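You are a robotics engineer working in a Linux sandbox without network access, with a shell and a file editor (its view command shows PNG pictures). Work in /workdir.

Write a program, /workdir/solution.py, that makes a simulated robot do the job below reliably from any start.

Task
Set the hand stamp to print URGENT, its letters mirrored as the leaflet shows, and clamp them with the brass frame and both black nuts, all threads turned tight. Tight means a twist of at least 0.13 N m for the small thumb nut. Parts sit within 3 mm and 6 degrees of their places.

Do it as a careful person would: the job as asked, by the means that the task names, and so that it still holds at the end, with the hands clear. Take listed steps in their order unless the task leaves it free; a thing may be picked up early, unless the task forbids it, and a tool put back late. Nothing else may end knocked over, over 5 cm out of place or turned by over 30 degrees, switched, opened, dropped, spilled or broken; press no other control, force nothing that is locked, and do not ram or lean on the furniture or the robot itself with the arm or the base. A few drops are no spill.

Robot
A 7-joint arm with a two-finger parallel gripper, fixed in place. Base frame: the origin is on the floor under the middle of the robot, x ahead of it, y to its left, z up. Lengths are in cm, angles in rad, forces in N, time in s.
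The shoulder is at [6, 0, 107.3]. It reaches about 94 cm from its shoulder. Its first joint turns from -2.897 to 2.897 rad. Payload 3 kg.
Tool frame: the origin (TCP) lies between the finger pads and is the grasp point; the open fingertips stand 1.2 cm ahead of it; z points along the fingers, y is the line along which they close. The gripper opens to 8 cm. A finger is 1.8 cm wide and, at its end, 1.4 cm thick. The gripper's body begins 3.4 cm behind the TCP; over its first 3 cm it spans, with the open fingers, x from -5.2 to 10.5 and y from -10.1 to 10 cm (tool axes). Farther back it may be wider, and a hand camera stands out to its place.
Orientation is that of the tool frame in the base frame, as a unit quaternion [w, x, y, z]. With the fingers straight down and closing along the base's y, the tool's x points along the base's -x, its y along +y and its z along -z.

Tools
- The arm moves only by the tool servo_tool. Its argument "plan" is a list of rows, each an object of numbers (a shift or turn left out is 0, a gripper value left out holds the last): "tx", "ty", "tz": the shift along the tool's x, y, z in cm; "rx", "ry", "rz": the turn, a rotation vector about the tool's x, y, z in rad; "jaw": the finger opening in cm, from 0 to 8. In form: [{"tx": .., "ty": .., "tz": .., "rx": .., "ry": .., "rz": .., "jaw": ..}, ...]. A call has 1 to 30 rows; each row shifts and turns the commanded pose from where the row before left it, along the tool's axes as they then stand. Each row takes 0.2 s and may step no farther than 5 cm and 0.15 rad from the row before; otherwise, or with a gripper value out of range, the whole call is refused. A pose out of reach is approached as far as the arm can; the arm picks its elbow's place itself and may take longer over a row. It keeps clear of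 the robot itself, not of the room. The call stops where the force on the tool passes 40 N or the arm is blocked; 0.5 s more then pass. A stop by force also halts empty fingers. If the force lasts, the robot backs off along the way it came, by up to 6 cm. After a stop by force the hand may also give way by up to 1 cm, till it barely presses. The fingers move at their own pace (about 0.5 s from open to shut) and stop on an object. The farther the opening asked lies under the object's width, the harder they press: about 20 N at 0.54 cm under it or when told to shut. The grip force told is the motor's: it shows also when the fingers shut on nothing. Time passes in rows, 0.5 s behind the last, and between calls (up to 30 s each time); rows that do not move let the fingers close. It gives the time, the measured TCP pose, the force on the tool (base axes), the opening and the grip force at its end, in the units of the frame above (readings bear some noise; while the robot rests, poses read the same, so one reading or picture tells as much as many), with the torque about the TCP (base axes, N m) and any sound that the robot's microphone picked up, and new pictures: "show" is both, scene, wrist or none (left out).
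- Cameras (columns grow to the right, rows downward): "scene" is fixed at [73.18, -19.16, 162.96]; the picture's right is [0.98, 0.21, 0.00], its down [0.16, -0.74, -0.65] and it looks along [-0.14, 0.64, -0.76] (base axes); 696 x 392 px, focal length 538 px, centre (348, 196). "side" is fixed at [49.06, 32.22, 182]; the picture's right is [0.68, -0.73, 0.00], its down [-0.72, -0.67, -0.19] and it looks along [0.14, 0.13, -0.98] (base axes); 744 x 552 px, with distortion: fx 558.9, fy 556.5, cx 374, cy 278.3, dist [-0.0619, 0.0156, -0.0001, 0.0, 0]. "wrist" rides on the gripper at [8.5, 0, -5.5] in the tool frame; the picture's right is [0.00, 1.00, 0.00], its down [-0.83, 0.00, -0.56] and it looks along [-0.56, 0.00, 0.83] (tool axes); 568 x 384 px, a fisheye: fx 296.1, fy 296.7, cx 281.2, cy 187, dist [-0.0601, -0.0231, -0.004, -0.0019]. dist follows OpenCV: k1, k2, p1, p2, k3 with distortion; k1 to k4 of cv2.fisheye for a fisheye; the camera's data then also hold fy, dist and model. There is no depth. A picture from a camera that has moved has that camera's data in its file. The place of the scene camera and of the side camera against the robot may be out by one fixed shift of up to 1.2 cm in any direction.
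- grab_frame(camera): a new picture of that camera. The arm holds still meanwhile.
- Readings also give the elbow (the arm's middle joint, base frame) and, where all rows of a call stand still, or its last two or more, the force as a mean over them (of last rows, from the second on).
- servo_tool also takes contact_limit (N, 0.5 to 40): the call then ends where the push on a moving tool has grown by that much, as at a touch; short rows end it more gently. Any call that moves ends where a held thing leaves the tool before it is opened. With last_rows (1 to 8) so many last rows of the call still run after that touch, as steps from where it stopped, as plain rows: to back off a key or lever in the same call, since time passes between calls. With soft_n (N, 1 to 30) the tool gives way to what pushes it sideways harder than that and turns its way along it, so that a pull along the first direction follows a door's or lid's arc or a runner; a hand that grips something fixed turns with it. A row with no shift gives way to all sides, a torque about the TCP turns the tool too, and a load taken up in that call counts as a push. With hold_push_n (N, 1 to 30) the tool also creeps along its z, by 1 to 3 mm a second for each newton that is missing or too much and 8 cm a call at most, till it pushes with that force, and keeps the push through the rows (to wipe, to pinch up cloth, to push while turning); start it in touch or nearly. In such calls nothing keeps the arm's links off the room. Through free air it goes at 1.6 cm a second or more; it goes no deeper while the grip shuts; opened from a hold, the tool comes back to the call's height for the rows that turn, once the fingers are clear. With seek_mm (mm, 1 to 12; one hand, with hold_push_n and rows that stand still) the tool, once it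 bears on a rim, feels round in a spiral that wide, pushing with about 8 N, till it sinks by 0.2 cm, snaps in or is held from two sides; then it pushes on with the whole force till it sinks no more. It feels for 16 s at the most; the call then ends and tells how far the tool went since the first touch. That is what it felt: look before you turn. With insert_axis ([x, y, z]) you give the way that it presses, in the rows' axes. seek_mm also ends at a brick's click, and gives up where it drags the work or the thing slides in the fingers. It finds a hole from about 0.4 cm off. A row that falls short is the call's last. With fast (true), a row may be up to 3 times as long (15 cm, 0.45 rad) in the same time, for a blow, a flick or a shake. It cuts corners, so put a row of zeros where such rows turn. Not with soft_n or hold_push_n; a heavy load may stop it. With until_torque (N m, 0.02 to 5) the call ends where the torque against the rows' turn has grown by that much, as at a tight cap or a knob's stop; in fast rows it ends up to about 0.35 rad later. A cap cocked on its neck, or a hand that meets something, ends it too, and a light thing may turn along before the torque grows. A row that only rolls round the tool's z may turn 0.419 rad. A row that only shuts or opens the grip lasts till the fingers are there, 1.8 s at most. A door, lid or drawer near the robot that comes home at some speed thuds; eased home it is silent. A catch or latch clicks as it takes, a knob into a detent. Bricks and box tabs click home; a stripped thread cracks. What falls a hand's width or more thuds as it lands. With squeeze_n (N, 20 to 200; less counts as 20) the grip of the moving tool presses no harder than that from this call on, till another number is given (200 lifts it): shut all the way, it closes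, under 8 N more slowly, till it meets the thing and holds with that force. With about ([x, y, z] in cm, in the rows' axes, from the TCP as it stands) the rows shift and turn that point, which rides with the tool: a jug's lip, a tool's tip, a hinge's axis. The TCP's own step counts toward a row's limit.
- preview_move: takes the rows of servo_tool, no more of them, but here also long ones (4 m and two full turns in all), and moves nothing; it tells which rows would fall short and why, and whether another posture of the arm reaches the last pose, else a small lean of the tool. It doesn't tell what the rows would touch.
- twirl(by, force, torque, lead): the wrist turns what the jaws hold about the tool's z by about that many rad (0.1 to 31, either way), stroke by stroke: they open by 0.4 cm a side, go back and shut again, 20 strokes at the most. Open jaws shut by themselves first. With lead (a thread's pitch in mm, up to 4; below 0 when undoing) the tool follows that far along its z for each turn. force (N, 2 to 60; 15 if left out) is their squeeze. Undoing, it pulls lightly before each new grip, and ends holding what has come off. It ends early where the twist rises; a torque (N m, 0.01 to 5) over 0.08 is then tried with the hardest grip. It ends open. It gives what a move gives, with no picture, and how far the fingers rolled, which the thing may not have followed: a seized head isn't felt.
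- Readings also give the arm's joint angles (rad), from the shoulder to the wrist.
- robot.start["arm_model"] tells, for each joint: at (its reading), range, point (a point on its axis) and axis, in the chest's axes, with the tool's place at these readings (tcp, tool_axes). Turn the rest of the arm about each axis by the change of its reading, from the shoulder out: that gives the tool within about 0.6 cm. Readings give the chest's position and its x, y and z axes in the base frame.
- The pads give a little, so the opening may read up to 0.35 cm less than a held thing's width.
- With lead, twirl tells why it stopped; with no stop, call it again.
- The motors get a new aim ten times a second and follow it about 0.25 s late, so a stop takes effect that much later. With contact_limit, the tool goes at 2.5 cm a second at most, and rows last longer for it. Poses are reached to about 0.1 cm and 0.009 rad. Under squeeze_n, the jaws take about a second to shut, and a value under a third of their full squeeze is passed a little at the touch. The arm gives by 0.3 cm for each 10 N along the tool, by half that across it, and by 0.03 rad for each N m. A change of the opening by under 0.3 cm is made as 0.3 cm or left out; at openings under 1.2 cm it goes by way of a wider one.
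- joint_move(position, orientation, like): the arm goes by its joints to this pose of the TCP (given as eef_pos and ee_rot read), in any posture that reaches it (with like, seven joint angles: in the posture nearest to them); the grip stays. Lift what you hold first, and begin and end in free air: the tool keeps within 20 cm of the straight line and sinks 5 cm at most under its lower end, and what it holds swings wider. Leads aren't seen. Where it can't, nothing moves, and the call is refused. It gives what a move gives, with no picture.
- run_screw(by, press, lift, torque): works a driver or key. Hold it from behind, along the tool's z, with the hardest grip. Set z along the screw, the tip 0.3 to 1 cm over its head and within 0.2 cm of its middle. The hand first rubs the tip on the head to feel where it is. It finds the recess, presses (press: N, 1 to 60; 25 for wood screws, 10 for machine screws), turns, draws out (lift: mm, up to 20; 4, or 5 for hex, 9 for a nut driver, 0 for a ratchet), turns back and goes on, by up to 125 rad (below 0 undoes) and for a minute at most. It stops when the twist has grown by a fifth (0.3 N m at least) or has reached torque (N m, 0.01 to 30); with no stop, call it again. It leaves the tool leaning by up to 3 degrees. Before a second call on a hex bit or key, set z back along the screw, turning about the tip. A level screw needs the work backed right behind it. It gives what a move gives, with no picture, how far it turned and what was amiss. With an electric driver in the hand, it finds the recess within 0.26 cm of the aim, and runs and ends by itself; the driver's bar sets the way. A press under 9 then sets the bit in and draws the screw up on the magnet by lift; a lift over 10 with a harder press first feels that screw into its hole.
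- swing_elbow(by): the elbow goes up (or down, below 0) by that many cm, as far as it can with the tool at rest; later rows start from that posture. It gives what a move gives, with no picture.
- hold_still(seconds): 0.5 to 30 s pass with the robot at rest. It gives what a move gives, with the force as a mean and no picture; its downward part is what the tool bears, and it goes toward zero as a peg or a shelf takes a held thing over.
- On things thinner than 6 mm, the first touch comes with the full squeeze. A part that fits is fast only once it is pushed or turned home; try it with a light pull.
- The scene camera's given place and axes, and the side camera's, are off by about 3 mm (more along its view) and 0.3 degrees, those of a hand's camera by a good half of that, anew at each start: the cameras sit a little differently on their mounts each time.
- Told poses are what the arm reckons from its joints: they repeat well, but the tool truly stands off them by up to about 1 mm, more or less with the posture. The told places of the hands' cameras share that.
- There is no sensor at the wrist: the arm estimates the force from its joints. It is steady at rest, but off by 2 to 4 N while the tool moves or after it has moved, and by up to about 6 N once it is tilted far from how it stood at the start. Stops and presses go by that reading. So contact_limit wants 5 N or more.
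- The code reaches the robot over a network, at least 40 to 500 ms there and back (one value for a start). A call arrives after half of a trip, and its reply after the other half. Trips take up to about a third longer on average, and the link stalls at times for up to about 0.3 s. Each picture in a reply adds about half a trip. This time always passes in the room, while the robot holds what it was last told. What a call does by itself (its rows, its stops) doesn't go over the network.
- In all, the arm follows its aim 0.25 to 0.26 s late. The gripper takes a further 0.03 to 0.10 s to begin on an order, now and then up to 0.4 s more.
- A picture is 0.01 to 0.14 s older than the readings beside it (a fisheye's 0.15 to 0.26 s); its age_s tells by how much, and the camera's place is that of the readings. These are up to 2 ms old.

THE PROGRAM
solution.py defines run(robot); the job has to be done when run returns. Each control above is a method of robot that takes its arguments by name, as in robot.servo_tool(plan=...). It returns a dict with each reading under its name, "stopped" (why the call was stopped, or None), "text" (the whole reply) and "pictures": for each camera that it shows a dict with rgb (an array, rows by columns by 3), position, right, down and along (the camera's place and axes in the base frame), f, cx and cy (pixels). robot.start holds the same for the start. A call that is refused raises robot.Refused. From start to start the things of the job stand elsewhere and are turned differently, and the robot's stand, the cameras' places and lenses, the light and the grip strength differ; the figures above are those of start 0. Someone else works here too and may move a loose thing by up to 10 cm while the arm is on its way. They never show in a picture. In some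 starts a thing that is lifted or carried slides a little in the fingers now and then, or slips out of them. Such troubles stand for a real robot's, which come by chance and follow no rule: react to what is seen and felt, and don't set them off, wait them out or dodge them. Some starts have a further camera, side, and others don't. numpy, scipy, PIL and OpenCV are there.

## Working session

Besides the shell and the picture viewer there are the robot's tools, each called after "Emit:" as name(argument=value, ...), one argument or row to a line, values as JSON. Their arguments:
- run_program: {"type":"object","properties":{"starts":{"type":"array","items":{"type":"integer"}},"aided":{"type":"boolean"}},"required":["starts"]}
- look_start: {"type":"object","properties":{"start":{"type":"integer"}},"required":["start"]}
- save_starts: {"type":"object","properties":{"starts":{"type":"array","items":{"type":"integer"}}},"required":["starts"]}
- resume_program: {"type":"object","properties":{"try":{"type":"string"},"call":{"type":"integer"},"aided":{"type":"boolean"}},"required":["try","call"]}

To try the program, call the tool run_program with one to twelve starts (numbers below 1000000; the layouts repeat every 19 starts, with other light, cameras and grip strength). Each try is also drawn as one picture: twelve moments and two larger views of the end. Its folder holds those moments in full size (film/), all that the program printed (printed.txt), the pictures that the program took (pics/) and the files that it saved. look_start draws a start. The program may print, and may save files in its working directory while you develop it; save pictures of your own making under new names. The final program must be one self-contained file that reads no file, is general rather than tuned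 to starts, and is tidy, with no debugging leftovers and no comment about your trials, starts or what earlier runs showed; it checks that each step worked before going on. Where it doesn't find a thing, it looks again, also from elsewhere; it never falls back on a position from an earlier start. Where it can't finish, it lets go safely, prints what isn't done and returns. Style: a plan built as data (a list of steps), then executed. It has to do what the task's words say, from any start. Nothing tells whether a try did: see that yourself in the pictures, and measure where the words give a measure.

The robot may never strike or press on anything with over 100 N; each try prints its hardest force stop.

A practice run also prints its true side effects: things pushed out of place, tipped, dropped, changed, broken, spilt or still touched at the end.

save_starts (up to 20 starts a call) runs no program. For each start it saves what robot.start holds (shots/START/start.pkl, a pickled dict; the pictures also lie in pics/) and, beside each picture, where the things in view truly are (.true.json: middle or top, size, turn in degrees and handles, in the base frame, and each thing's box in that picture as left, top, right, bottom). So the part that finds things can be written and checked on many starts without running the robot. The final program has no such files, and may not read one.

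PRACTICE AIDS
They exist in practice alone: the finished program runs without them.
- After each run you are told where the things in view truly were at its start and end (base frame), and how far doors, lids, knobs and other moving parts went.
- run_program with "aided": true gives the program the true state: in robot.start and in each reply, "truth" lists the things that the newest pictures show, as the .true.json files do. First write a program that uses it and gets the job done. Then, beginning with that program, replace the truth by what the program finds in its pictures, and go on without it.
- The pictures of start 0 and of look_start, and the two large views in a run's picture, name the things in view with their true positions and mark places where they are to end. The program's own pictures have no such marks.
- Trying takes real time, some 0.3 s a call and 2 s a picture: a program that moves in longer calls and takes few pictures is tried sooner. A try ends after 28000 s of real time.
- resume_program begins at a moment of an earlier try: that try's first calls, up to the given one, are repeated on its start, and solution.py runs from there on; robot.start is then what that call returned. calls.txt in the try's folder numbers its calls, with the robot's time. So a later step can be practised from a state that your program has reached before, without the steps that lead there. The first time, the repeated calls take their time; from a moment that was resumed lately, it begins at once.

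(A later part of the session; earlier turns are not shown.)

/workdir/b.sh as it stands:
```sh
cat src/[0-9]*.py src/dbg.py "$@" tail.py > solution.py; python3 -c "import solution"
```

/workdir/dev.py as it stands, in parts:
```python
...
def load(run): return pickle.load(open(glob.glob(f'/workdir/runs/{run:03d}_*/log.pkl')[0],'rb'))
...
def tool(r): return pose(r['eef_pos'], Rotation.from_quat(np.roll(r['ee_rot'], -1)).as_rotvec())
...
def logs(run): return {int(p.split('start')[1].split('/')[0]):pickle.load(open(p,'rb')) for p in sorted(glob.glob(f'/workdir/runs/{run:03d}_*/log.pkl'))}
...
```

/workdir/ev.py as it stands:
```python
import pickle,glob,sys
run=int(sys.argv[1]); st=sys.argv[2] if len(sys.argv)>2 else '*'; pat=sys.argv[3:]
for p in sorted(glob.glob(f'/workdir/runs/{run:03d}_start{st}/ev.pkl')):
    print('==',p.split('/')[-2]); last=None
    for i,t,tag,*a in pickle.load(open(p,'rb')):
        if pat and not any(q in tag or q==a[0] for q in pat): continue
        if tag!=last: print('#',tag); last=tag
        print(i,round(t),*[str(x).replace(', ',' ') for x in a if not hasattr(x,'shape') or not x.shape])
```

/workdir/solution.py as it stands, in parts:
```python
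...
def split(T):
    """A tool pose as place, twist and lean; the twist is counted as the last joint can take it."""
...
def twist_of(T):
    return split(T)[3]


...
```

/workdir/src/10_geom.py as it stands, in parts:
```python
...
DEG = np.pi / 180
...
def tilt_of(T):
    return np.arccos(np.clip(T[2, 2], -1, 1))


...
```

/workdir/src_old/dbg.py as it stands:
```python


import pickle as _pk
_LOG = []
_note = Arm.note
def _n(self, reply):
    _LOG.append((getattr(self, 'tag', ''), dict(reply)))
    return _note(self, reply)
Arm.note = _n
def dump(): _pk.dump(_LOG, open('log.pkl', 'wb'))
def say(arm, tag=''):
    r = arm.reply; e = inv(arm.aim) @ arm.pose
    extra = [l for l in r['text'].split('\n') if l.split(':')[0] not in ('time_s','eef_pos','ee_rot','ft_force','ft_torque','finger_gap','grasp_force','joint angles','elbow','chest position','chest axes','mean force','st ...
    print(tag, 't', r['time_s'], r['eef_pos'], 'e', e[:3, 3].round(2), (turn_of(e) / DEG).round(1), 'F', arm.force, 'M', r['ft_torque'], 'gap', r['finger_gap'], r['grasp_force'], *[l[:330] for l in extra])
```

```bash
cd /workdir; cat > chk.py <<'E'
from dev import *
run=int(sys.argv[1])
for s,L in logs(run).items():
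    E=pickle.load(open(f'runs/{run:03d}_start{s}/ev.pkl','rb'))
    print(f'== {s} (L{s%19}) t={L[-1][1]["time_s"]:.0f} grip={max(r["grasp_force"] for _,r in L)}')
    for i,t,tag,*a in E:
        if a[0] in('TROUBLE','shift','stop'): print('   ',i,tag,*[str(x)[:70] for x in a[:2]])
    # jumps of things that the hand was not near
    last={}
    for i,(t,r) in enumerate(L):
        for th in r.get('truth',[]):
            if 'centre' not in th or 'nut' in th['name'] or not any(k in th['name'] for k in('letter','frame','holder','leaflet')): continue
            c=np.array(th['centre']); n=th['name']
            if n in last and np.linalg.norm(c-last[n][1])>0.6:
                d=min(np.linalg.norm(np.array(q['eef_pos'])-last[n][1]) for _,q in L[last[n][0]:i+1])
                if d>2.2 and 'brass' not in n or d>9: print('    JUMP',n,last[n][0],i,last[n][1],c,round(d,1))
            last[n]=(i,c)
    for side in('right','left'):
        R=[r for t,r in L if t==f'tighten the {side} nut']
        if not R: continue
        T=tool(R[len(R)//2])
        ys=[(th['yaw'],th['centre'][2]) for q in R if q.get('pictures') for th in q.get('truth',[]) if 'nut' in th['name'] and 'centre' in th and np.linalg.norm(np.array(th['centre'][:2])-T[:2,3])<3]
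        if ys: print('   ',side,'lean',round(180-tilt_of(T)/DEG),'past',(ys[0][0]-ys[-1][0])%360,'z',ys[-1][1],end=';')
    print(' refit shares',min([e[5] for e in E if e[3]=='refit_holder'],default=None),min([e[5] for e in E if e[3]=='follow_frame'],default=None))
E
for r in 32 33 34; do python3 chk.py $r; done; sh b.sh
```

```text
== 57 (L0) t=1146 grip=37.7
    13 set the letter U shift U
    right lean 45 past 40.0 z 83.1;    left lean 45 past 34.0 z 83.1; refit shares 0.99 0.6
== 61 (L4) t=1745 grip=31.9
    19 set the letter U stop stopped in row 11: the held thing left the tool; the commanded pose is
    19 set the letter U TROUBLE stopped in row 11: the held thing left the tool; the commanded pose is
    26 set the letter U shift U on its side
    93 set the letter G stop stopped in row 17: the held thing left the tool; the commanded pose is
    93 set the letter G TROUBLE stopped in row 17: the held thing left the tool; the commanded pose is
    922 tighten the left nut stop stopped in row 1: the held thing left the tool; the commanded pose is 
    922 tighten the left nut TROUBLE stopped in row 1: the held thing left the tool; the commanded pose is 
    928 tighten the left nut TROUBLE the nut has not caught its thread
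    936 tighten the left nut stop stopped in row 6: the held thing left the tool; the commanded pose is 
    936 tighten the left nut TROUBLE stopped in row 6: the held thing left the tool; the commanded pose is 
    1022 tighten the left nut stop stopped in row 1: the held thing left the tool; the commanded pose is 
    1022 tighten the left nut TROUBLE stopped in row 1: the held thing left the tool; the commanded pose is 
    JUMP letter u block 934 935 [ 68.900  50.600  82.600] [ 68.800  50.900  83.300] 12.6
    JUMP letter r block 934 935 [ 67.700  51.900  82.600] [ 67.600  52.100  83.400] 10.8
    JUMP letter g block 934 935 [ 66.400  53.200  82.600] [ 66.300  53.400  83.600] 9.0
    JUMP letter e block 934 935 [ 65.200  54.400  82.600] [ 65.100  54.600  83.800] 7.4
    JUMP letter n block 934 935 [ 63.900  55.600  82.600] [ 63.800  55.800  84.000] 5.7
    JUMP letter t block 934 935 [ 62.700  56.900  82.600] [ 62.600  57.100  84.200] 4.1
    JUMP stamp holder 934 935 [ 65.800  53.700  79.500] [ 65.300  54.000  80.700] 9.5
    JUMP letter u block 935 936 [ 68.800  50.900  83.300] [ 68.900  50.600  82.600] 12.7
    JUMP letter r block 935 936 [ 67.600  52.100  83.400] [ 67.600  51.800  82.600] 11.0
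    JUMP letter g block 935 936 [ 66.300  53.400  83.600] [ 66.400  53.100  82.600] 9.2
    JUMP letter e block 935 936 [ 65.100  54.600  83.800] [ 65.200  54.300  82.600] 7.5
    JUMP letter n block 935 936 [ 63.800  55.800  84.000] [ 63.900  55.600  82.600] 5.8
    JUMP letter t block 935 936 [ 62.600  57.100  84.200] [ 62.700  56.800  82.600] 4.2
    JUMP stamp holder 935 936 [ 65.300  54.000  80.700] [ 65.800  53.800  79.500] 9.6
    JUMP letter u block 946 947 [ 68.900  50.600  82.600] [ 68.900  50.700  83.200] 12.6
    JUMP letter r block 946 947 [ 67.600  51.800  82.600] [ 67.600  52.000  83.400] 10.8
    JUMP letter g block 946 947 [ 66.400  53.100  82.600] [ 66.400  53.200  83.600] 9.1
    JUMP letter e block 946 947 [ 65.200  54.300  82.600] [ 65.200  54.400  83.800] 7.4
    JUMP letter n block 946 947 [ 63.900  55.600  82.600] [ 63.900  55.600  84.000] 5.7
    JUMP letter t block 946 947 [ 62.700  56.800  82.600] [ 62.600  56.900  84.200] 4.1
    JUMP stamp holder 946 947 [ 65.800  53.700  79.500] [ 65.400  53.900  80.600] 9.4
    JUMP letter r block 949 950 [ 67.700  52.000  83.600] [ 67.700  51.900  83.000] 10.7
    JUMP letter g block 949 950 [ 66.400  53.300  83.900] [ 66.400  53.100  83.200] 8.8
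    JUMP letter e block 949 950 [ 65.200  54.400  84.100] [ 65.200  54.300  83.300] 7.2
    JUMP letter n block 949 950 [ 63.900  55.600  84.300] [ 64.000  55.600  83.400] 5.4
    JUMP letter t block 949 950 [ 62.700  56.900  84.500] [ 62.700  56.800  83.500] 3.7
    JUMP stamp holder 949 950 [ 65.200  53.700  80.900] [ 65.600  53.800  80.100] 8.9
    right lean 45 past 1.0 z 83.1;    left lean 45 past 48.0 z 83.1; refit shares 0.98 0.1
== 64 (L7) t=266 grip=30.5
    84 set the letter N shift N
    128 set the letter T stop stopped in row 9: the force on the tool changed by as much as was aske
    131 lay on the brass frame shift frame
    131 lay on the brass frame TROUBLE the hand has no room at the frame
    132 lay on the brass frame shift frame
    132 lay on the brass frame TROUBLE the hand has no room at the frame
    133 lay on the brass frame shift frame
    133 lay on the brass frame TROUBLE the hand has no room at the frame
    134 lay on the brass frame shift frame
    134 lay on the brass frame TROUBLE the hand has no room at the frame
    135 lay on the brass frame shift frame
    135 lay on the brass frame TROUBLE the hand has no room at the frame
 refit shares 0.88 None
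== 67 (L10) t=1626 grip=37.8
    12 set the letter U shift U
    64 set the letter G shift G
    736 inspect the stamp TROUBLE the U is not seen at its place
    739 inspect the stamp TROUBLE the nut is not seen at its place
    742 inspect the stamp TROUBLE the nut is not seen at its place
    745 inspect the stamp TROUBLE the nut is not seen at its place
    748 inspect the stamp TROUBLE the nut is not seen at its place
    right lean 45 past 32.0 z 83.1;    left lean 45 past 45.0 z 83.1; refit shares 0.99 0.55
== 58 (L1) t=634 grip=22.7
    138 lay on the brass frame TROUBLE the frame has not dropped into place
    149 lay on the brass frame shift frame
    179 lay on the brass frame TROUBLE the frame is not to be seen
    284 lay on the brass frame TROUBLE the frame could not be taken
    289 lay on the brass frame shift frame
    289 lay on the brass frame TROUBLE the hand has no room at the frame
    290 lay on the brass frame shift frame
    290 lay on the brass frame TROUBLE the hand has no room at the frame
 refit shares 0.96 None
== 63 (L6) t=784 grip=36.6
    93 set the letter N TROUBLE a pose was out of reach
    357 inspect the stamp TROUBLE the nut is not seen at its place
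    360 inspect the stamp TROUBLE the nut is not seen at its place
    363 inspect the stamp TROUBLE the nut is not seen at its place
    366 inspect the stamp TROUBLE the nut is not seen at its place
    369 inspect the stamp TROUBLE the nut is not seen at its place
    JUMP letter u block 13 14 [ 35.200  44.300  75.200] [ 43.100  42.800  75.200] 4.5
    right lean 0 past 37.0 z 83.1;    left lean 0 past 39.0 z 83.1; refit shares 0.87 0.61
== 64 (L7) t=891 grip=31.0
    84 set the letter N shift N
    143 lay on the brass frame TROUBLE a pose was out of reach
    183 set on the right nut stop stopped in row 9: the force on the tool changed by as much as was aske
    282 set on the left nut stop stopped in row 9: the force on the tool changed by as much as was aske
    287 set on the left nut TROUBLE the nut is not at its place
    412 inspect the stamp TROUBLE the nut is not seen at its place
    415 inspect the stamp TROUBLE the nut is not seen at its place
    418 inspect the stamp TROUBLE the nut is not seen at its place
    421 inspect the stamp TROUBLE the nut is not seen at its place
    424 inspect the stamp TROUBLE the nut is not seen at its place
    right lean 0 past 33.0 z 83.1;    left lean 0 past 118.0 z 83.1; refit shares 0.83 0.81
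== 74 (L17) t=1082 grip=44.9
    12 set the letter U shift U
    31 set the letter U stop stopped in row 13: the held thing left the tool; the commanded pose is
    31 set the letter U TROUBLE stopped in row 13: the held thing left the tool; the commanded pose is
    38 set the letter U shift U on its back
    116 set the letter E shift E
    202 set on the right nut shift nut
    255 tighten the right nut stop stopped in row 12: the held thing left the tool; the commanded pose is
    255 tighten the right nut TROUBLE stopped in row 12: the held thing left the tool; the commanded pose is
    JUMP letter u block 31 32 [ 73.700  46.000  75.400] [ 72.800  45.200  75.100] 6.9
    right lean 45 past 1.0 z 83.1;    left lean 45 past 41.0 z 83.1; refit shares 0.99 0.54
== 58 (L1) t=727 grip=22.8
    134 lay on the brass frame stop stopped in row 14: the force on the tool changed by as much as was ask
    151 set on the right nut stop stopped in row 10: the force on the tool changed by as much as was ask
    255 set on the left nut stop stopped in row 10: the force on the tool changed by as much as was ask
    right lean 0 past 34.0 z 83.1;    left lean 0 past 33.0 z 83.1; refit shares 0.96 0.54
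== 59 (L2) t=443 grip=34.6
    87 set the letter G shift G
    135 set the letter N shift N
    145 set the letter N stop stopped in row 6: the force on the tool changed by as much as was aske
    163 set the letter N stop stopped in row 9: the force on the tool changed by as much as was aske
    208 set on the right nut shift nut
    208 set on the right nut TROUBLE the hand has no room at the nut
    209 set on the right nut shift nut
    209 set on the right nut TROUBLE the hand has no room at the nut
    210 set on the right nut shift nut
    210 set on the right nut TROUBLE the hand has no room at the nut
    211 set on the right nut shift nut
    211 set on the right nut TROUBLE the hand has no room at the nut
    212 set on the right nut shift nut
    212 set on the right nut TROUBLE the hand has no room at the nut
 refit shares 0.86 None
== 60 (L3) t=844 grip=20.9
    46 set the letter G shift G
    262 set on the left nut stop stopped in row 10: the force on the tool changed by as much as was ask
    right lean 0 past 32.0 z 83.1;    left lean 0 past 31.0 z 83.1; refit shares 0.96 0.61
== 62 (L5) t=715 grip=42.9
    151 set on the right nut stop stopped in row 10: the force on the tool changed by as much as was ask
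    250 set on the left nut stop stopped in row 10: the force on the tool changed by as much as was ask
    right lean 0 past 48.0 z 83.1;    left lean 0 past 49.0 z 83.1; refit shares 0.94 0.6
```

Emit:
run_program(
  starts=[59,65,66,68,69],
  aided=true,
)

```text
start 59: the program ran to its end; ended at 808 s after 411 calls; force stops 0; side effects: none; picture: runs/036_start59/film.png
truly, at the start (base frame, cm): letter u block middle [9.8, 49.6, 75.2], turned -52.0 degrees; letter r block middle [23.7, 36.6, 75.2], turned -73.0 degrees; letter g block middle [36.5, 50.0, 75.2], turned 35.0 degrees; letter e block middle [20.7, 46.1, 75.2], turned -178.0 degrees; letter n block middle [18.5, 61.9, 75.2], turned -126.0 degrees; letter t block middle [35.8, 34.1, 75.2], turned -145.0 degrees; brass frame middle [38.6, 41.3, 75.6], turned 7.0 degrees; small thumb nut middle [25.4, 52.5, 74.5], turned 33.0 degrees; small thumb nut middle [51.9, 55.9, 74.5], turned 137.0 degrees; stamp holder middle [33.5, 59.5, 79.5], turned 0.0 degrees; frame rest middle [38.6, 41.3, 74.7], turned 7.0 degrees; letter c block middle [25.1, 46.0, 75.2], turned -4.0 degrees; letter f block middle [19.3, 38.5, 75.2], turned 6.0 degrees; sender label middle [65.8, 59.7, 80.5], turned 90.0 degrees
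truly, at the end (base frame, cm): letter u block middle [37.8, 59.5, 82.6], turned 0.0 degrees; letter r block middle [36.0, 59.5, 82.6], turned 0.0 degrees; letter g block middle [34.2, 59.5, 82.6], turned 0.0 degrees; letter e block middle [32.5, 59.5, 82.6], turned 0.0 degrees; letter n block middle [30.8, 59.6, 82.6], turned 180.0 degrees; letter t block middle [29.0, 59.6, 82.6], turned 0.0 degrees; brass frame middle [33.4, 59.6, 82.4], turned 0.0 degrees; small thumb nut middle [41.5, 59.4, 83.1], turned 11.0 degrees; small thumb nut middle [25.5, 59.5, 83.1], turned 66.0 degrees; stamp holder middle [33.5, 59.5, 79.5], turned 0.0 degrees; stamp leaflet middle [32.8, 80.8, 87.3], turned -8.0 degrees; letter c block middle [25.1, 46.0, 75.2], turned -4.0 degrees; frame rest middle [38.6, 41.4, 74.7], turned 7.0 degrees; letter f block middle [19.3, 38.5, 75.2], turned 6.0 degrees; red tape gun middle [-3.4, 50.9, 76.9], turned 100.0 degrees; sender label middle [65.8, 59.7, 80.5], turned 90.0 degrees
truly, parts that move: white carton right bottom flap turns from 90 (shut) to 0 (open) degrees: -0 at the start, -0 to -0 on the way, -0 at the end; white carton right wall turns from 90 (shut) to 0 (open) degrees: 2 at the start, 2 to 2 on the way, 2 at the end; white carton right top flap turns from 90 (shut) to 0 (open) degrees: -0 at the start, -0 to -0 on the way, -0 at the end
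tighten the right nut: there is no clear way
The nut stands still in the hardest grip and bears about 0.28 N m.
The nut stands still in the hardest grip and bears about 0.22 N m.
The stamp is set to URGENT and clamped.
t 807.8 calls 372 cpu 15

start 65: the program ran to its end; ended at 1061 s after 496 calls; force stops 1, the hardest at 40 N; side effects: none; picture: runs/036_start65/film.png
truly, at the start (base frame, cm): letter u block middle [53.9, 43.7, 75.2], turned 175.0 degrees; letter r block middle [41.4, 59.4, 75.2], turned -66.0 degrees; letter g block middle [50.2, 53.3, 75.2], turned -66.0 degrees; letter e block middle [58.9, 22.6, 75.2], turned 7.0 degrees; letter n block middle [38.0, 35.0, 75.2], turned -168.0 degrees; letter t block middle [51.6, 38.3, 75.2], turned 130.0 degrees; brass frame middle [61.5, 31.6, 75.6], turned -24.0 degrees; small thumb nut middle [49.3, 41.4, 74.5], turned 27.0 degrees; small thumb nut middle [43.7, 38.3, 74.5], turned 129.0 degrees; letter f block middle [37.3, 45.4, 75.2], turned -39.0 degrees; letter c block middle [46.7, 46.6, 75.2], turned -49.0 degrees
truly, at the end (base frame, cm): letter u block middle [65.3, 47.2, 82.6], turned -45.0 degrees; letter r block middle [64.0, 48.4, 82.6], turned -45.0 degrees; letter g block middle [62.8, 49.7, 82.6], turned -45.0 degrees; letter e block middle [61.6, 50.9, 82.6], turned -45.0 degrees; letter n block middle [60.4, 52.2, 82.6], turned 135.0 degrees; letter t block middle [59.1, 53.4, 82.6], turned -45.0 degrees; brass frame middle [62.3, 50.2, 82.4], turned -46.0 degrees; small thumb nut middle [67.9, 44.5, 83.1], turned 2.0 degrees; small thumb nut middle [56.6, 55.9, 83.1], turned 99.0 degrees; stamp holder middle [62.2, 50.2, 79.5], turned -45.0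 degrees; stamp leaflet middle [72.0, 64.5, 87.3], turned -39.0 degrees; letter c block middle [46.7, 46.6, 75.2], turned -49.0 degrees; frame rest middle [61.4, 31.6, 74.7], turned -24.0 degrees; letter f block middle [37.3, 45.4, 75.2], turned -39.0 degrees; sender label middle [85.2, 27.5, 80.5], turned 45.0 degrees; green seal middle [88.8, 23.1, 80.6], turned -45.0 degrees
truly, parts that move: white carton right wall turns from 90 (shut) to 0 (open) degrees: 2 at the start, 2 to 2 on the way, 2 at the end; white carton right top flap turns from 90 (shut) to 0 (open) degrees: -0 at the start, -0 to -0 on the way, -0 at the end
The nut stands still in the hardest grip and bears about 0.15 N m.
tighten the left nut: stopped in row 25: the force on the tool passed its limit at 40 N (the readings are from after the stop); the commanded pose is now the measured one
The nut stands still in the hardest grip and bears about 0.09 N m.
The stamp is set to URGENT and clamped.
t 1061.0 calls 467 cpu 13

start 66: the program ran to its end; ended at 835 s after 386 calls; force stops 0; side effects: none; picture: runs/036_start66/film.png
truly, at the start (base frame, cm): letter u block middle [62.6, 40.9, 75.2], turned -56.0 degrees; letter r block middle [52.9, 26.4, 75.2], turned 55.0 degrees; letter g block middle [37.7, 35.6, 75.2], turned -57.0 degrees; letter e block middle [47.5, 35.7, 75.2], turned -74.0 degrees; letter n block middle [44.2, 30.9, 75.2], turned 170.0 degrees; letter t block middle [59.4, 18.7, 75.2], turned -145.0 degrees; brass frame middle [66.8, 28.4, 75.6], turned -40.0 degrees; small thumb nut middle [63.5, 22.9, 74.5], turned 78.0 degrees; small thumb nut middle [67.7, 19.2, 74.5], turned 34.0 degrees; letter f block middle [40.9, 41.9, 75.2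], turned -39.0 degrees; letter c block middle [50.3, 43.1, 75.2], turned -49.0 degrees; red tape gun middle [33.6, 66.7, 76.9], turned 55.0 degrees
truly, at the end (base frame, cm): letter u block middle [68.9, 43.5, 82.6], turned -45.0 degrees; letter r block middle [67.6, 44.7, 82.6], turned -45.0 degrees; letter g block middle [66.4, 46.0, 82.6], turned -45.0 degrees; letter e block middle [65.2, 47.2, 82.6], turned -46.0 degrees; letter n block middle [64.0, 48.5, 82.6], turned 134.0 degrees; letter t block middle [62.7, 49.8, 82.6], turned -46.0 degrees; brass frame middle [65.8, 46.6, 82.4], turned -45.0 degrees; small thumb nut middle [71.4, 41.0, 83.1], turned 47.0 degrees; small thumb nut middle [60.2, 52.3, 83.1], turned -20.0 degrees; stamp holder middle [65.8, 46.7, 79.5], turned -45.0 degrees; stamp leaflet middle [78.4, 59.0, 87.3], turned -52.0 degrees; letter c block middle [50.3, 43.1, 75.2], turned -49.0 degrees; frame rest middle [66.8, 28.4, 74.7], turned -40.0 degrees; letter f block middle [40.9, 41.9, 75.2], turned -39.0 degrees; sender label middle [88.7, 24.0, 80.5], turned 45.0 degrees; green seal middle [92.4, 19.6, 80.6], turned -45.0 degrees
The nut stands still in the hardest grip and bears about 0.17 N m.
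set on the left nut: stopped in row 21: the held thing left the tool; the commanded pose is now the measured one
The nut stands still in the hardest grip and bears about 0.16 N m.
The stamp is set to URGENT and clamped.
t 834.7 calls 357 cpu 14

start 68: the program ran to its end; ended at 805 s after 406 calls; force stops 0; side effects: none; picture: runs/036_start68/film.png
truly, at the start (base frame, cm): letter u block middle [50.4, 16.3, 75.2], turned 124.0 degrees; letter r block middle [49.8, 41.1, 75.2], turned 80.0 degrees; letter g block middle [59.9, 2.3, 75.2], turned -99.0 degrees; letter e block middle [39.0, 41.4, 75.2], turned 108.0 degrees; letter n block middle [39.9, 18.0, 75.2], turned -120.0 degrees; letter t block middle [62.9, 5.5, 75.2], turned 95.0 degrees; brass frame middle [56.5, 21.3, 75.6], turned -59.0 degrees; small thumb nut middle [46.9, 18.3, 74.5], turned -58.0 degrees; small thumb nut middle [62.2, 26.5, 74.5], turned -47.0 degrees; letter f block middle [37.3, 31.3, 75.2], turned -39.0 degrees; letter c block middle [46.7, 32.5, 75.2], turned -49.0 degrees; frame rest middle [56.5, 21.3, 74.7], turned -59.0 degrees; stamp holder middle [62.2, 36.1, 79.5], turned -45.0 degrees
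truly, at the end (base frame, cm): letter u block middle [65.3, 32.9, 82.6], turned -45.0 degrees; letter r block middle [64.1, 34.1, 82.6], turned -45.0 degrees; letter g block middle [62.8, 35.4, 82.6], turned -45.0 degrees; letter e block middle [61.6, 36.6, 82.6], turned -45.0 degrees; letter n block middle [60.4, 37.8, 82.6], turned -45.0 degrees; letter t block middle [59.1, 39.1, 82.6], turned -45.0 degrees; brass frame middle [62.1, 36.0, 82.4], turned -45.0 degrees; small thumb nut middle [56.6, 41.6, 83.1], turned -83.0 degrees; small thumb nut middle [67.9, 30.3, 83.1], turned -83.0 degrees; stamp holder middle [62.2, 36.0, 79.5], turned -45.0 degrees; stamp leaflet middle [75.8, 49.6, 87.3], turned -59.0 degrees; letter c block middle [46.7, 32.5, 75.2], turned -49.0 degrees; frame rest middle [56.5, 21.3, 74.7], turned -59.0 degrees; letter f block middle [37.3, 31.3, 75.2], turned -39.0 degrees; red tape gun middle [30.1, 56.1, 76.9], turned 55.0 degrees; sender label middle [85.2, 13.4, 80.5], turned 45.0 degrees
truly, parts that move: white carton right wall turns from 90 (shut) to 0 (open) degrees: 2 at the start, 2 to 2 on the way, 2 at the end
The nut stands still in the hardest grip and bears about 0.20 N m.
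set on the left nut: stopped in row 7: the held thing left the tool; the commanded pose is now the measured one
set on the left nut: stopped in row 10: the held thing left the tool; the commanded pose is now the measured one
The nut stands still in the hardest grip and bears about 0.25 N m.
The stamp is set to URGENT and clamped.
t 804.9 calls 373 cpu 19

start 69: the program ran to its end; ended at 697 s after 395 calls; force stops 0; side effects: none; picture: runs/036_start69/film.png
truly, at the start (base frame, cm): letter u block middle [61.6, 31.4, 75.2], turned -162.0 degrees; letter r block middle [44.7, 33.4, 75.2], turned 27.0 degrees; letter g block middle [56.3, 34.2, 75.2], turned 151.0 degrees; letter e block middle [50.0, 41.2, 75.2], turned -14.0 degrees; letter n block middle [28.2, 45.9, 75.2], turned -122.0 degrees; letter t block middle [40.2, 31.5, 75.2], turned -32.0 degrees; brass frame middle [56.7, 25.5, 75.6], turned -45.0 degrees; small thumb nut middle [40.4, 38.7, 74.5], turned 101.0 degrees; small thumb nut middle [47.1, 58.5, 74.5], turned -119.0 degrees; letter f block middle [33.8, 41.9, 75.2], turned -39.0 degrees; letter c block middle [43.2, 43.1, 75.2], turned -49.0 degrees; stamp holder middle [58.7, 46.7, 79.5], turned -45.0 degrees; red tape gun middle [26.5, 66.7, 76.9], turned 55.0 degrees; frame rest middle [56.7, 25.5, 74.7], turned -45.0 degrees
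truly, at the end (base frame, cm): letter u block middle [61.8, 43.4, 82.6], turned -45.0 degrees; letter r block middle [60.6, 44.7, 82.6], turned -45.0 degrees; letter g block middle [59.3, 46.0, 82.6], turned -45.0 degrees; letter e block middle [58.1, 47.2, 82.6], turned -45.0 degrees; letter n block middle [56.8, 48.4, 82.6], turned -45.0 degrees; letter t block middle [55.6, 49.7, 82.6], turned -45.0 degrees; brass frame middle [58.7, 46.5, 82.4], turned -45.0 degrees; small thumb nut middle [53.0, 52.3, 83.1], turned 72.0 degrees; small thumb nut middle [64.3, 40.9, 83.1], turned -146.0 degrees; stamp holder middle [58.7, 46.6, 79.5], turned -45.0 degrees; letter c block middle [43.2, 43.1, 75.2], turned -49.0 degrees; stamp leaflet middle [74.2, 64.3, 87.3], turned -37.0 degrees; frame rest middle [56.7, 25.5, 74.7], turned -45.0 degrees; letter f block middle [33.8, 41.9, 75.2], turned -39.0 degrees; sender label middle [81.7, 24.0, 80.5], turned 45.0 degrees; green seal middle [85.3, 19.6, 80.6], turned -45.0 degrees
truly, parts that move: white carton right bottom flap turns from 90 (shut) to 0 (open) degrees: -0 at the start, -0 to -0 on the way, -0 at the end; white carton right wall turns from 90 (shut) to 0 (open) degrees: 2 at the start, 2 to 2 on the way, 2 at the end; white carton right top flap turns from 90 (shut) to 0 (open) degrees: -0 at the start, -0 to -0 on the way, -0 at the end
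The nut stands still in the hardest grip and bears about 0.17 N m.
The nut stands still in the hardest grip and bears about 0.18 N m.
The stamp is set to URGENT and clamped.
t 697.1 calls 367 cpu 10
```

```bash
cd /workdir; python3 chk.py 36; python3 ev.py 36 65 "left nut" | tail -32; python3 ev.py 36 59 "tighten the right"; python3 ev.py 33 63 "letter U"
```

```text
== 59 (L2) t=808 grip=34.9
    50 set the letter G shift G
    98 set the letter N shift N
    182 tighten the right nut TROUBLE there is no clear way
    right lean 0 past 36.0 z 83.1;    left lean 0 past 36.0 z 83.1; refit shares 0.91 0.64
== 65 (L8) t=1061 grip=22.9
    12 set the letter U shift U
    263 set on the left nut stop stopped in row 8: the force on the tool changed by as much as was aske
    327 tighten the left nut stop stopped in row 25: the force on the tool passed its limit at 40 N (the
    327 tighten the left nut TROUBLE stopped in row 25: the force on the tool passed its limit at 40 N (the
    JUMP letter g block 40 41 [ 50.200  53.300  75.200] [ 45.100  61.500  75.200] 11.8
    right lean 0 past 25.0 z 83.1;    left lean 0 past 34.0 z 83.1; refit shares 0.97 0.58
== 66 (L9) t=835 grip=22.8
    98 set the letter N stop stopped in row 7: the force on the tool changed by as much as was aske
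    249 set on the left nut stop stopped in row 21: the held thing left the tool; the commanded pose is
    249 set on the left nut TROUBLE stopped in row 21: the held thing left the tool; the commanded pose is
    265 set on the left nut stop stopped in row 10: the force on the tool changed by as much as was ask
    right lean 0 past 32.0 z 83.1;    left lean 0 past 34.0 z 83.1; refit shares 0.96 0.59
== 68 (L11) t=805 grip=33.8
    29 set the letter R shift R
    260 set on the left nut stop stopped in row 7: the held thing left the tool; the commanded pose is 
    260 set on the left nut TROUBLE stopped in row 7: the held thing left the tool; the commanded pose is 
    270 set on the left nut stop stopped in row 10: the held thing left the tool; the commanded pose is
    270 set on the left nut TROUBLE stopped in row 10: the held thing left the tool; the commanded pose is
    right lean 0 past 39.0 z 83.1;    left lean 0 past 39.0 z 83.1; refit shares 0.95 0.52
== 69 (L12) t=697 grip=26.7
    63 set the letter E shift E
    261 set on the left nut stop stopped in row 10: the force on the tool changed by as much as was ask
    268 set on the left nut stop stopped in row 10: the force on the tool changed by as much as was ask
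    right lean 0 past 28.0 z 83.1;    left lean 0 past 29.0 z 83.1; refit shares 0.97 0.47
== 036_start65
# set on the left nut
251 590 take nut grip x-0.0 yaw0 lean-0 skew0 [-4.71 -21.56 -8.2 0.0 0.0 0.27]
252 591 take [-0.01 -0.02 0.0 0.0 0.0 0.0] 0.97
255 596 fit_held [0.01 -0.01 0.0 0.01 1.9 -0.0] 0.7
258 604 fit_held [0.03 -0.0 -0.03 0.02 1.44 -0.0] 0.82
258 604 follow_frame [-0.17 -0.02 0.0 0.0 0.0 -0.14] 0.58
263 613 stop stopped in row 8: the force on the tool changed by as much as was aske [56.55 55.95 84.47] [1.1 -1.9 1.4] 0.15
263 613 release [-7.98 -0.03 0.84 -0.03 0.05 0.3] [1.1 -1.9 1.4]
266 617 find_placed [0.06 -0.05 -0.02 0.0 0.0 0.0] 0.67
266 617 find_placed [0.09 -0.05 0.4 0.0 0.0 0.0] 0.72
# tighten the left nut
268 625 follow_frame [0.05 0.04 0.0 0.0 0.0 -0.03] 0.82
305 788 twist 0.08 [2.09 2.12 2.12 2.12 2.09 2.06 2.06 2.09 2.12] 21.9
326 820 twist 0.03 [2.09 2.12 2.12 2.12 2.09 2.06 2.06 2.09 2.12] 22.1
327 827 stop stopped in row 25: the force on the tool passed its limit at 40 N (the [56.59 55.91 84.0] [0.2 -2.3 0.2] 0.06
327 827 TROUBLE stopped in row 25: the force on the tool passed its limit at 40 N (the readings 
331 835 follow_frame [0.01 0.02 0.0 0.0 0.0 0.27] 0.68
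354 871 twist 0.11 [2.06 2.12 2.12 2.12 2.12 2.09 2.06 2.06 2.09] 22.2
375 907 twist 0.02 [2.06 2.09 2.12 2.12 2.12 2.09 2.06 2.06 2.09] 22.1
396 943 twist 0.19 [2.06 2.09 2.12 2.12 2.12 2.09 2.06 2.06 2.09] 21.8
417 980 twist 0.05 [2.06 2.09 2.12 2.12 2.12 2.09 2.06 2.06 2.06] 21.7
438 1016 twist 0.07 [2.06 2.09 2.12 2.12 2.12 2.09 2.06 2.06 2.06] 22.3
459 1048 twist 0.14 [2.06 2.06 2.12 2.12 2.12 2.12 2.06 2.06 2.06] 22.2
461 1050 find_placed [-0.1 0.04 -0.13 0.0 0.0 -0.0] 0.89
461 1050 find_placed [-0.09 0.02 -0.5 0.0 0.0 -0.0] 0.89
== 036_start59
# tighten the right nut
182 349 preview no [41.43 59.63 86.05 -180.0 0.11 0.0]
182 349 preview no [41.43 59.63 86.05 -180.0 0.11 0.0]
182 349 preview no [41.43 59.63 86.05 -180.0 0.11 0.0]
182 349 preview no [41.43 59.63 86.05 -180.0 0.11 0.0]
182 349 preview no [41.43 59.63 86.05 -180.0 0.11 0.0]
182 349 preview no [41.43 59.63 86.05 -180.0 0.11 0.0]
182 349 preview no [41.43 59.63 86.05 -180.0 0.11 0.0]
182 349 TROUBLE there is no clear way
187 369 follow_frame [-0.1 -0.0 0.0 0.0 0.0 0.12] 0.79
224 506 twist 0.34 [2.09 2.06 2.03 2.03 2.03 2.03 2.06 2.09 2.12] 33.3
245 535 twist 0.3 [2.09 2.12 2.09 2.06 2.03 2.03 2.06 2.09 2.12] 33.8
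266 563 twist 0.19 [2.09 2.12 2.09 2.09 2.06 2.03 2.06 2.09 2.09] 33.8
268 566 find_placed [-0.04 -0.07 -0.21 0.0 0.0 0.0] 0.78
268 566 find_placed [-0.03 -0.08 -0.58 0.0 0.0 0.0] 0.78
== 033_start63
# set the letter U
14 38 take U grip x-0.0 yaw-180 lean-0 skew0 [-10.01 -23.27 -8.2 0.0 0.0 122.12]
15 39 take [0.0 0.0 0.0 0.0 0.0 0.0] 0.0
16 42 take U grip x-0.0 yaw-180 lean-0 skew0 [-3.43 -18.7 -8.2 0.0 0.0 115.27]
17 43 take [-0.01 -0.03 0.0 0.0 0.0 -0.43] 1.0
20 47 fit_held [0.0 -0.01 0.01 0.04 0.2 0.01] 0.97
23 56 fit_held [0.0 -0.01 -0.03 0.03 -0.58 0.01] 0.98
23 56 refit_holder [-0.06 0.14 0.0 0.0 0.0 0.04] 0.98
28 64 release [4.18 -0.05 -0.78 -0.06 -0.05 0.16] [0.9 0.3 1.6]
31 68 find_placed [0.0 -0.01 -0.06 0.08 -0.66 0.13] 1.0
31 68 find_placed [-0.25 -0.06 0.02 0.42 -0.61 0.09] 0.31
```

```bash
cd /workdir; grep -ln "until_torque" *.py src_old/* runs/*/solution.py 2>/dev/null | head; python3 - <<'E'
from dev import *
L=logs(36)[65]
for i in range(322,333):
    t,r=L[i]; print(i,r['time_s'],r['eef_pos'],round(twist_of(tool(r))/DEG),r['finger_gap'],r['grasp_force'],r['ft_force'],r['ft_torque'],r['joint angles'])
print(L[327][1]['text'])
for i in range(283,292):
    t,r=L[i]; print(i,r['time_s'],r['eef_pos'],round(twist_of(tool(r))/DEG),r['finger_gap'],r['grasp_force'],r['ft_force'],r['ft_torque'],r['joint angles'])
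L=logs(35)[60]
for i,(t,r) in enumerate(L):
    if 'twist at' in r['text']: print(i,r['time_s'],L[i-1][1]['time_s'],round(twist_of(tool(L[i-1][1]))/DEG),round(twist_of(tool(r))/DEG),r['text'].split('\n')[-3:],r['text'].split('\n')[:2])
E
```

```text
x10.py
runs/012_start18/solution.py
runs/017_start18/solution.py
runs/019_start37/solution.py
runs/020_start38/solution.py
runs/020_start45/solution.py
runs/020_start51/solution.py
runs/021_start44/solution.py
runs/021_start48/solution.py
runs/021_start70/solution.py
322 815.3 [56.6, 55.88, 84.04] 110 2.06 22.2 [-1.7, -3.1, 0.9] [0.08, 0.19, -0.09] [0.84, 0.932, -0.005, 1.237, 0.0, 0.976, -1.082]
323 816.4 [56.6, 55.85, 84.03] 105 2.06 22.0 [-1.7, -3.9, 1.4] [0.01, 0.32, 0.25] [0.869, 0.93, -0.049, 1.243, 0.044, 0.97, -1.012]
324 817.5 [56.6, 55.84, 84.03] 100 2.09 22.2 [-1.8, -4.9, 1.7] [-0.08, 0.34, 0.19] [0.878, 0.934, -0.061, 1.232, 0.056, 0.983, -0.934]
325 818.6 [56.58, 55.91, 84.01] 95 2.12 22.1 [-0.9, -1.8, 1.0] [-0.05, 0.16, 0.27] [0.883, 0.932, -0.072, 1.241, 0.073, 0.972, -0.857]
326 820.5 [56.67, 55.96, 83.98] 94 2.61 0.0 [1.8, -1.1, 0.1] [0.02, 0.18, 0.08] [0.885, 0.935, -0.073, 1.234, 0.075, 0.976, -0.848]
327 827.3 [56.59, 55.91, 84.0] 106 2.06 20.9 [0.2, -2.3, 0.2] [0.1, 0.14, 0.06] [0.86, 0.932, -0.037, 1.237, 0.044, 0.976, -1.04]
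328 829.0 [56.59, 55.92, 84.0] 106 2.64 0.0 [0.7, -1.3, 0.1] [0.09, 0.18, -0.01] [0.86, 0.932, -0.037, 1.237, 0.044, 0.976, -1.04]
329 830.9 [56.57, 55.91, 87.15] 106 2.64 0.0 [0.2, -1.2, -0.5] [0.07, 0.19, -0.05] [0.857, 0.881, -0.035, 1.243, 0.037, 1.021, -1.038]
330 833.5 [56.71, 55.9, 86.07] 134 2.96 0.0 [0.4, -0.8, 0.1] [0.14, 0.13, 0.08] [0.794, 0.904, 0.058, 1.234, -0.052, 1.011, -1.487]
331 834.7 [56.71, 55.89, 86.07] 134 2.96 0.1 [0.4, -0.9, 0.1] [0.14, 0.13, 0.09] [0.794, 0.904, 0.058, 1.234, -0.052, 1.011, -1.485]
332 836.8 [56.69, 55.91, 84.04] 135 2.96 0.0 [1.8, -1.7, 0.4] [0.08, 0.15, 0.09] [0.792, 0.935, 0.059, 1.232, -0.058, 0.981, -1.492]
time_s: 827.3
eef_pos: [56.59, 55.91, 84.0]
ee_rot: [0.001, 0.8, -0.6, -0.003]
ft_force: [0.2, -2.3, 0.2]
ft_torque: [0.1, 0.14, 0.06]
finger_gap: 2.06
grasp_force: 20.9
joint angles: [0.86, 0.932, -0.037, 1.237, 0.044, 0.976, -1.04]
elbow: [26.01, 22.69, 119.49]
joints allow a turn about the tool's z of: [3.316, -2.793]
chest position: [0.02, 0.0, 107.29]
chest axes: [[1.0, 0.0, 0.0], [0.0, 1.0, 0.0], [0.0, 0.0, 1.0]]
stops so far: 1, the hardest at 40 N
stopped in row 25: the force on the tool passed its limit at 40 N (the readings are from after the stop); the commanded pose is now the measured one
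283 747.4 [56.63, 55.89, 84.02] 95 2.61 0.0 [1.0, -1.0, 0.5] [0.12, 0.11, -0.08] [0.88, 0.932, -0.063, 1.239, 0.059, 0.974, -0.843]
284 755.9 [56.68, 55.91, 84.06] 94 2.58 0.0 [1.8, -1.8, -0.9] [0.17, 0.3, 0.09] [0.873, 0.929, -0.054, 1.243, 0.045, 0.967, -0.833]
285 764.7 [56.69, 56.0, 84.09] 95 2.55 0.1 [1.1, -0.7, 0.8] [0.04, 0.09, 0.16] [0.869, 0.935, -0.051, 1.229, 0.052, 0.981, -0.841]
286 765.8 [56.7, 56.0, 84.09] 95 2.55 0.1 [1.1, -0.7, 0.9] [0.04, 0.1, 0.16] [0.869, 0.935, -0.051, 1.229, 0.052, 0.981, -0.841]
287 767.0 [56.69, 55.95, 84.09] 100 2.55 0.0 [1.7, 0.6, 1.4] [-0.05, 0.28, 0.1] [0.857, 0.934, -0.033, 1.232, 0.037, 0.979, -0.923]
288 768.1 [56.7, 55.88, 84.07] 105 2.55 0.0 [1.7, -0.1, 0.9] [0.0, 0.22, -0.02] [0.871, 0.934, -0.056, 1.232, 0.058, 0.979, -1.021]
289 769.2 [56.65, 55.95, 84.06] 110 2.55 0.0 [1.9, -0.6, 0.8] [0.11, 0.31, 0.05] [0.86, 0.934, -0.038, 1.232, 0.04, 0.979, -1.098]
290 770.3 [56.65, 55.94, 84.06] 115 2.55 0.2 [2.0, 0.0, -0.4] [0.07, 0.33, -0.02] [0.85, 0.934, -0.023, 1.232, 0.023, 0.979, -1.176]
291 771.4 [56.65, 55.95, 84.06] 119 2.55 0.0 [0.6, -0.6, 0.2] [0.07, 0.16, -0.04] [0.84, 0.934, -0.005, 1.232, 0.007, 0.979, -1.253]
60 543.4 532.9 175 174 ['fingers rolled: 0.035', 'strokes: 2', 'stopped: the twist at the wrist rose to the torque asked for'] ['time_s: 543.4', 'eef_pos: [71.32, 34.05, 84.01]']
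64 557.7 547.5 175 175 ['fingers rolled: 0.035', 'strokes: 2', 'stopped: the twist at the wrist rose to the torque asked for'] ['time_s: 557.7', 'eef_pos: [71.28, 34.05, 84.03]']
68 572.9 561.9 175 174 ['fingers rolled: 0.035', 'strokes: 2', 'stopped: the twist at the wrist rose to the torque asked for'] ['time_s: 572.9', 'eef_pos: [71.3, 34.05, 84.03]']
72 587.5 577.0 175 174 ['fingers rolled: 0.035', 'strokes: 2', 'stopped: the twist at the wrist rose to the torque asked for'] ['time_s: 587.5', 'eef_pos: [71.29, 34.04, 84.03]']
76 602.0 591.5 175 174 ['fingers rolled: 0.035', 'strokes: 2', 'stopped: the twist at the wrist rose to the torque asked for'] ['time_s: 602.0', 'eef_pos: [71.36, 34.04, 84.07]']
80 619.2 605.9 175 161 ['fingers rolled: 0.506', 'strokes: 2', 'stopped: the twist at the wrist rose to the torque asked for'] ['time_s: 619.2', 'eef_pos: [71.37, 33.95, 84.07]']
84 634.3 623.9 175 169 ['fingers rolled: 0.035', 'strokes: 2', 'stopped: the twist at the wrist rose to the torque asked for'] ['time_s: 634.3', 'eef_pos: [71.33, 34.07, 84.06]']
88 649.1 638.3 175 169 ['fingers rolled: 0.035', 'strokes: 2', 'stopped: the twist at the wrist rose to the torque asked for'] ['time_s: 649.1', 'eef_pos: [71.3, 34.08, 84.07]']
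92 664.0 653.2 175 173 ['fingers rolled: 0.035', 'strokes: 2', 'stopped: the twist at the wrist rose to the torque asked for'] ['time_s: 664.0', 'eef_pos: [71.29, 34.05, 84.07]']
96 678.7 668.1 175 172 ['fingers rolled: 0.035', 'strokes: 2', 'stopped: the twist at the wrist rose to the torque asked for'] ['time_s: 678.7', 'eef_pos: [71.33, 34.02, 84.08]']
100 694.0 682.8 175 164 ['fingers rolled: 0.017', 'strokes: 2', 'stopped: the twist at the wrist rose to the torque asked for'] ['time_s: 694.0', 'eef_pos: [71.34, 34.05, 84.08]']
104 709.1 698.2 175 161 ['fingers rolled: 0.035', 'strokes: 2', 'stopped: the twist at the wrist rose to the torque asked for'] ['time_s: 709.1', 'eef_pos: [71.32, 33.96, 84.04]']
108 726.1 713.7 175 157 ['fingers rolled: 0.279', 'strokes: 2', 'stopped: the twist at the wrist rose to the torque asked for'] ['time_s: 726.1', 'eef_pos: [71.36, 34.02, 84.02]']
```

```bash
cd /workdir; cat > q3.py <<'E'
from dev import *
A=[]
for run in (33,34,36):
  for s,L in logs(run).items():
    E=pickle.load(open(f'runs/{run:03d}_start{s}/ev.pkl','rb'))
    for side in('right','left'):
        idx=[e[0] for e in E if e[3]=='twist' and side in e[2] and e[4] is not None]
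        if len(idx)<3: continue
        M=np.array([[L[j][1]['ft_torque'][2] for j in range(i-19,i+1)] for i in idx])
        G=np.array([[L[j][1]['finger_gap'] for j in range(i-19,i+1)] for i in idx])
        mv=np.array([np.linalg.norm(np.array(L[i][1]['joint angles'])-L[i-1][1]['joint angles']) for i in idx])
        idle,load=M[:,:9],M[:,10:19]
        print(run,s,side,'idle',idle.mean().round(2),'sd',idle.std().round(2),'across-round sd',idle.std(0,ddof=1).mean().round(2),'load',load[:,2:].mean().round(2),load.std().round(2),'| drop on opening',(M[:,18]-M[:,19]).round(2),'shut',(M[:,9]-M[:,8]).round(2), G[0,18])
        if s in(65,60): print(M)
E
python3 q3.py
```

```text
33 63 right idle -0.1 sd 0.07 across-round sd 0.07 load 0.13 0.15 | drop on opening [ 0.380  0.130  0.110] shut [-0.040  0.060 -0.010] 2.04
33 63 left idle -0.15 sd 0.07 across-round sd 0.07 load 0.06 0.14 | drop on opening [ 0.300  0.370  0.390] shut [ 0.130  0.070 -0.140] 2.04
33 64 right idle 0.02 sd 0.09 across-round sd 0.08 load 0.16 0.17 | drop on opening [ 0.290  0.380  0.320] shut [-0.060 -0.070 -0.050] 2.08
33 64 left idle -0.04 sd 0.1 across-round sd 0.09 load 0.19 0.16 | drop on opening [ 0.080  0.080  0.110] shut [ 0.050 -0.020  0.040] 2.08
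33 74 right idle 0.14 sd 0.06 across-round sd 0.06 load 0.48 0.16 | drop on opening [ 0.240  0.200  0.110] shut [ 0.070 -0.010 -0.060] 2.06
33 74 left idle 0.1 sd 0.1 across-round sd 0.08 load 0.43 0.15 | drop on opening [ 0.260  0.220  0.270] shut [ 0.010  0.040  0.140] 2.06
34 58 right idle -0.08 sd 0.05 across-round sd 0.05 load 0.06 0.1 | drop on opening [ 0.260  0.250  0.270] shut [ 0.070  0.040 -0.030] 2.08
34 58 left idle -0.04 sd 0.05 across-round sd 0.04 load 0.12 0.11 | drop on opening [ 0.100  0.110  0.120] shut [ 0.000  0.010  0.020] 2.11
34 60 right idle -0.13 sd 0.06 across-round sd 0.06 load 0.04 0.14 | drop on opening [ 0.280  0.180  0.190] shut [ 0.020  0.050 -0.010] 2.12
[[-0.090 -0.190 -0.180 -0.150 -0.180  0.000 -0.200 -0.180 -0.180 -0.160 -0.160  0.040 -0.070 -0.090 -0.220  0.280  0.300  0.150  0.140 -0.140]
 [-0.020 -0.240 -0.120 -0.060 -0.150 -0.140 -0.060 -0.030 -0.150 -0.100 -0.120  0.000  0.020  0.110 -0.060  0.130  0.290  0.000  0.000 -0.180]
 [-0.140 -0.120 -0.230 -0.080 -0.120 -0.130 -0.110 -0.070 -0.190 -0.200 -0.210 -0.030  0.030 -0.040 -0.110 -0.160  0.200  0.030 -0.020 -0.210]]
34 60 left idle -0.12 sd 0.07 across-round sd 0.06 load 0.01 0.11 | drop on opening [ 0.090  0.070  0.080] shut [-0.010 -0.020 -0.040] 2.12
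[[-0.130 -0.150 -0.020 -0.140 -0.010 -0.220 -0.140 -0.090 -0.040 -0.050 -0.040 -0.030 -0.070  0.120  0.060  0.190  0.010  0.070 -0.050 -0.140]
 [-0.090 -0.190 -0.150 -0.210 -0.020 -0.100 -0.210 -0.140 -0.150 -0.170 -0.180 -0.010 -0.250 -0.030  0.210 -0.060  0.080  0.030 -0.040 -0.110]
 [-0.160  0.080 -0.110 -0.160 -0.130 -0.160 -0.170 -0.190 -0.170 -0.210 -0.160  0.000 -0.020 -0.210  0.010  0.030  0.120  0.010 -0.020 -0.100]]
34 62 right idle -0.05 sd 0.09 across-round sd 0.09 load 0.3 0.16 | drop on opening [ 0.710  0.340  0.140] shut [ 0.060  0.070  0.000] 2.08
34 62 left idle 0.0 sd 0.09 across-round sd 0.09 load 0.37 0.17 | drop on opening [ 0.280  0.280  0.300] shut [-0.020  0.100  0.060] 2.08
36 59 right idle -0.08 sd 0.1 across-round sd 0.1 load 0.19 0.15 | drop on opening [ 0.220  0.250  0.220] shut [ 0.070  0.060 -0.120] 2.12
36 59 left idle -0.1 sd 0.09 across-round sd 0.07 load 0.13 0.15 | drop on opening [ 0.060  0.260  0.110] shut [-0.020  0.070 -0.050] 2.03
36 65 right idle 0.09 sd 0.05 across-round sd 0.05 load 0.23 0.09 | drop on opening [ 0.110  0.120  0.180] shut [-0.010  0.000  0.000] 2.12
[[ 0.190  0.150  0.170  0.150  0.090  0.090  0.170  0.070  0.080  0.070  0.040  0.120  0.260  0.170  0.290  0.430  0.300  0.270  0.210  0.100]
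 [ 0.070  0.060  0.040  0.060  0.020  0.040  0.110  0.170  0.110  0.110  0.140  0.240  0.220  0.300  0.180  0.340  0.360  0.230  0.180  0.060]
 [ 0.110  0.070  0.050  0.030  0.000  0.000  0.040  0.090  0.100  0.100  0.110  0.220  0.140  0.100  0.050  0.190  0.210  0.260  0.240  0.060]]
36 65 left idle 0.04 sd 0.07 across-round sd 0.07 load 0.13 0.11 | drop on opening [ 0.200  0.190  0.200  0.170  0.230  0.240  0.130  0.250] shut [ 0.010  0.020  0.010 -0.010  0.010  0.040 -0.010  0.010] 2.12
[[ 0.160  0.100 -0.020  0.050 -0.020 -0.040 -0.060  0.020  0.040  0.050  0.050  0.210  0.140  0.090 -0.010  0.010  0.200  0.120  0.160 -0.040]
 [ 0.210  0.160  0.110  0.030  0.070  0.090  0.000  0.050  0.030  0.050  0.060  0.200  0.140  0.050 -0.020 -0.090  0.250  0.190  0.270  0.080]
 [-0.040 -0.090  0.020  0.040  0.130  0.100  0.090  0.030 -0.010  0.000 -0.010  0.150  0.170  0.160  0.160  0.050  0.080  0.150  0.180 -0.020]
 [ 0.040  0.020 -0.010 -0.020  0.030  0.130  0.100  0.050  0.090  0.080  0.090  0.230  0.110  0.140  0.120 -0.180 -0.030  0.180  0.150 -0.020]
 [ 0.040  0.050 -0.040 -0.020  0.030 -0.060  0.050  0.070  0.180  0.190  0.200  0.310  0.300  0.270  0.170  0.160  0.120  0.280  0.270  0.040]
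 [ 0.100  0.040  0.140  0.080  0.070  0.010 -0.100 -0.010  0.050  0.090  0.100  0.230  0.230  0.130 -0.010 -0.030 -0.080  0.200  0.200 -0.040]
 [ 0.000  0.020  0.060 -0.010  0.040  0.010  0.050  0.000 -0.040 -0.050 -0.070  0.130  0.160 -0.010  0.020  0.000 -0.060  0.220  0.280  0.150]
 [ 0.070  0.140  0.160  0.150  0.100  0.060  0.010 -0.080 -0.080 -0.070 -0.140  0.190  0.210  0.170  0.190  0.220  0.120  0.160  0.330  0.080]]
36 66 right idle -0.01 sd 0.06 across-round sd 0.05 load 0.15 0.1 | drop on opening [ 0.050  0.130  0.140] shut [ 0.010 -0.030 -0.030] 2.1
36 66 left idle 0.01 sd 0.05 across-round sd 0.05 load 0.17 0.1 | drop on opening [-0.050  0.040  0.080] shut [ 0.000  0.000 -0.050] 2.06
36 68 right idle -0.02 sd 0.06 across-round sd 0.05 load 0.18 0.15 | drop on opening [ 0.390  0.330  0.110] shut [-0.130  0.040  0.080] 2.03
36 68 left idle -0.06 sd 0.05 across-round sd 0.05 load 0.19 0.16 | drop on opening [ 0.450  0.370  0.260] shut [-0.060 -0.120  0.010] 2.03
36 69 right idle -0.07 sd 0.08 across-round sd 0.07 load 0.1 0.11 | drop on opening [ 0.150  0.210  0.190] shut [-0.030  0.080  0.020] 2.11
36 69 left idle -0.05 sd 0.1 across-round sd 0.09 load 0.13 0.16 | drop on opening [ 0.130  0.190  0.180] shut [ 0.030  0.050  0.030] 2.11
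```

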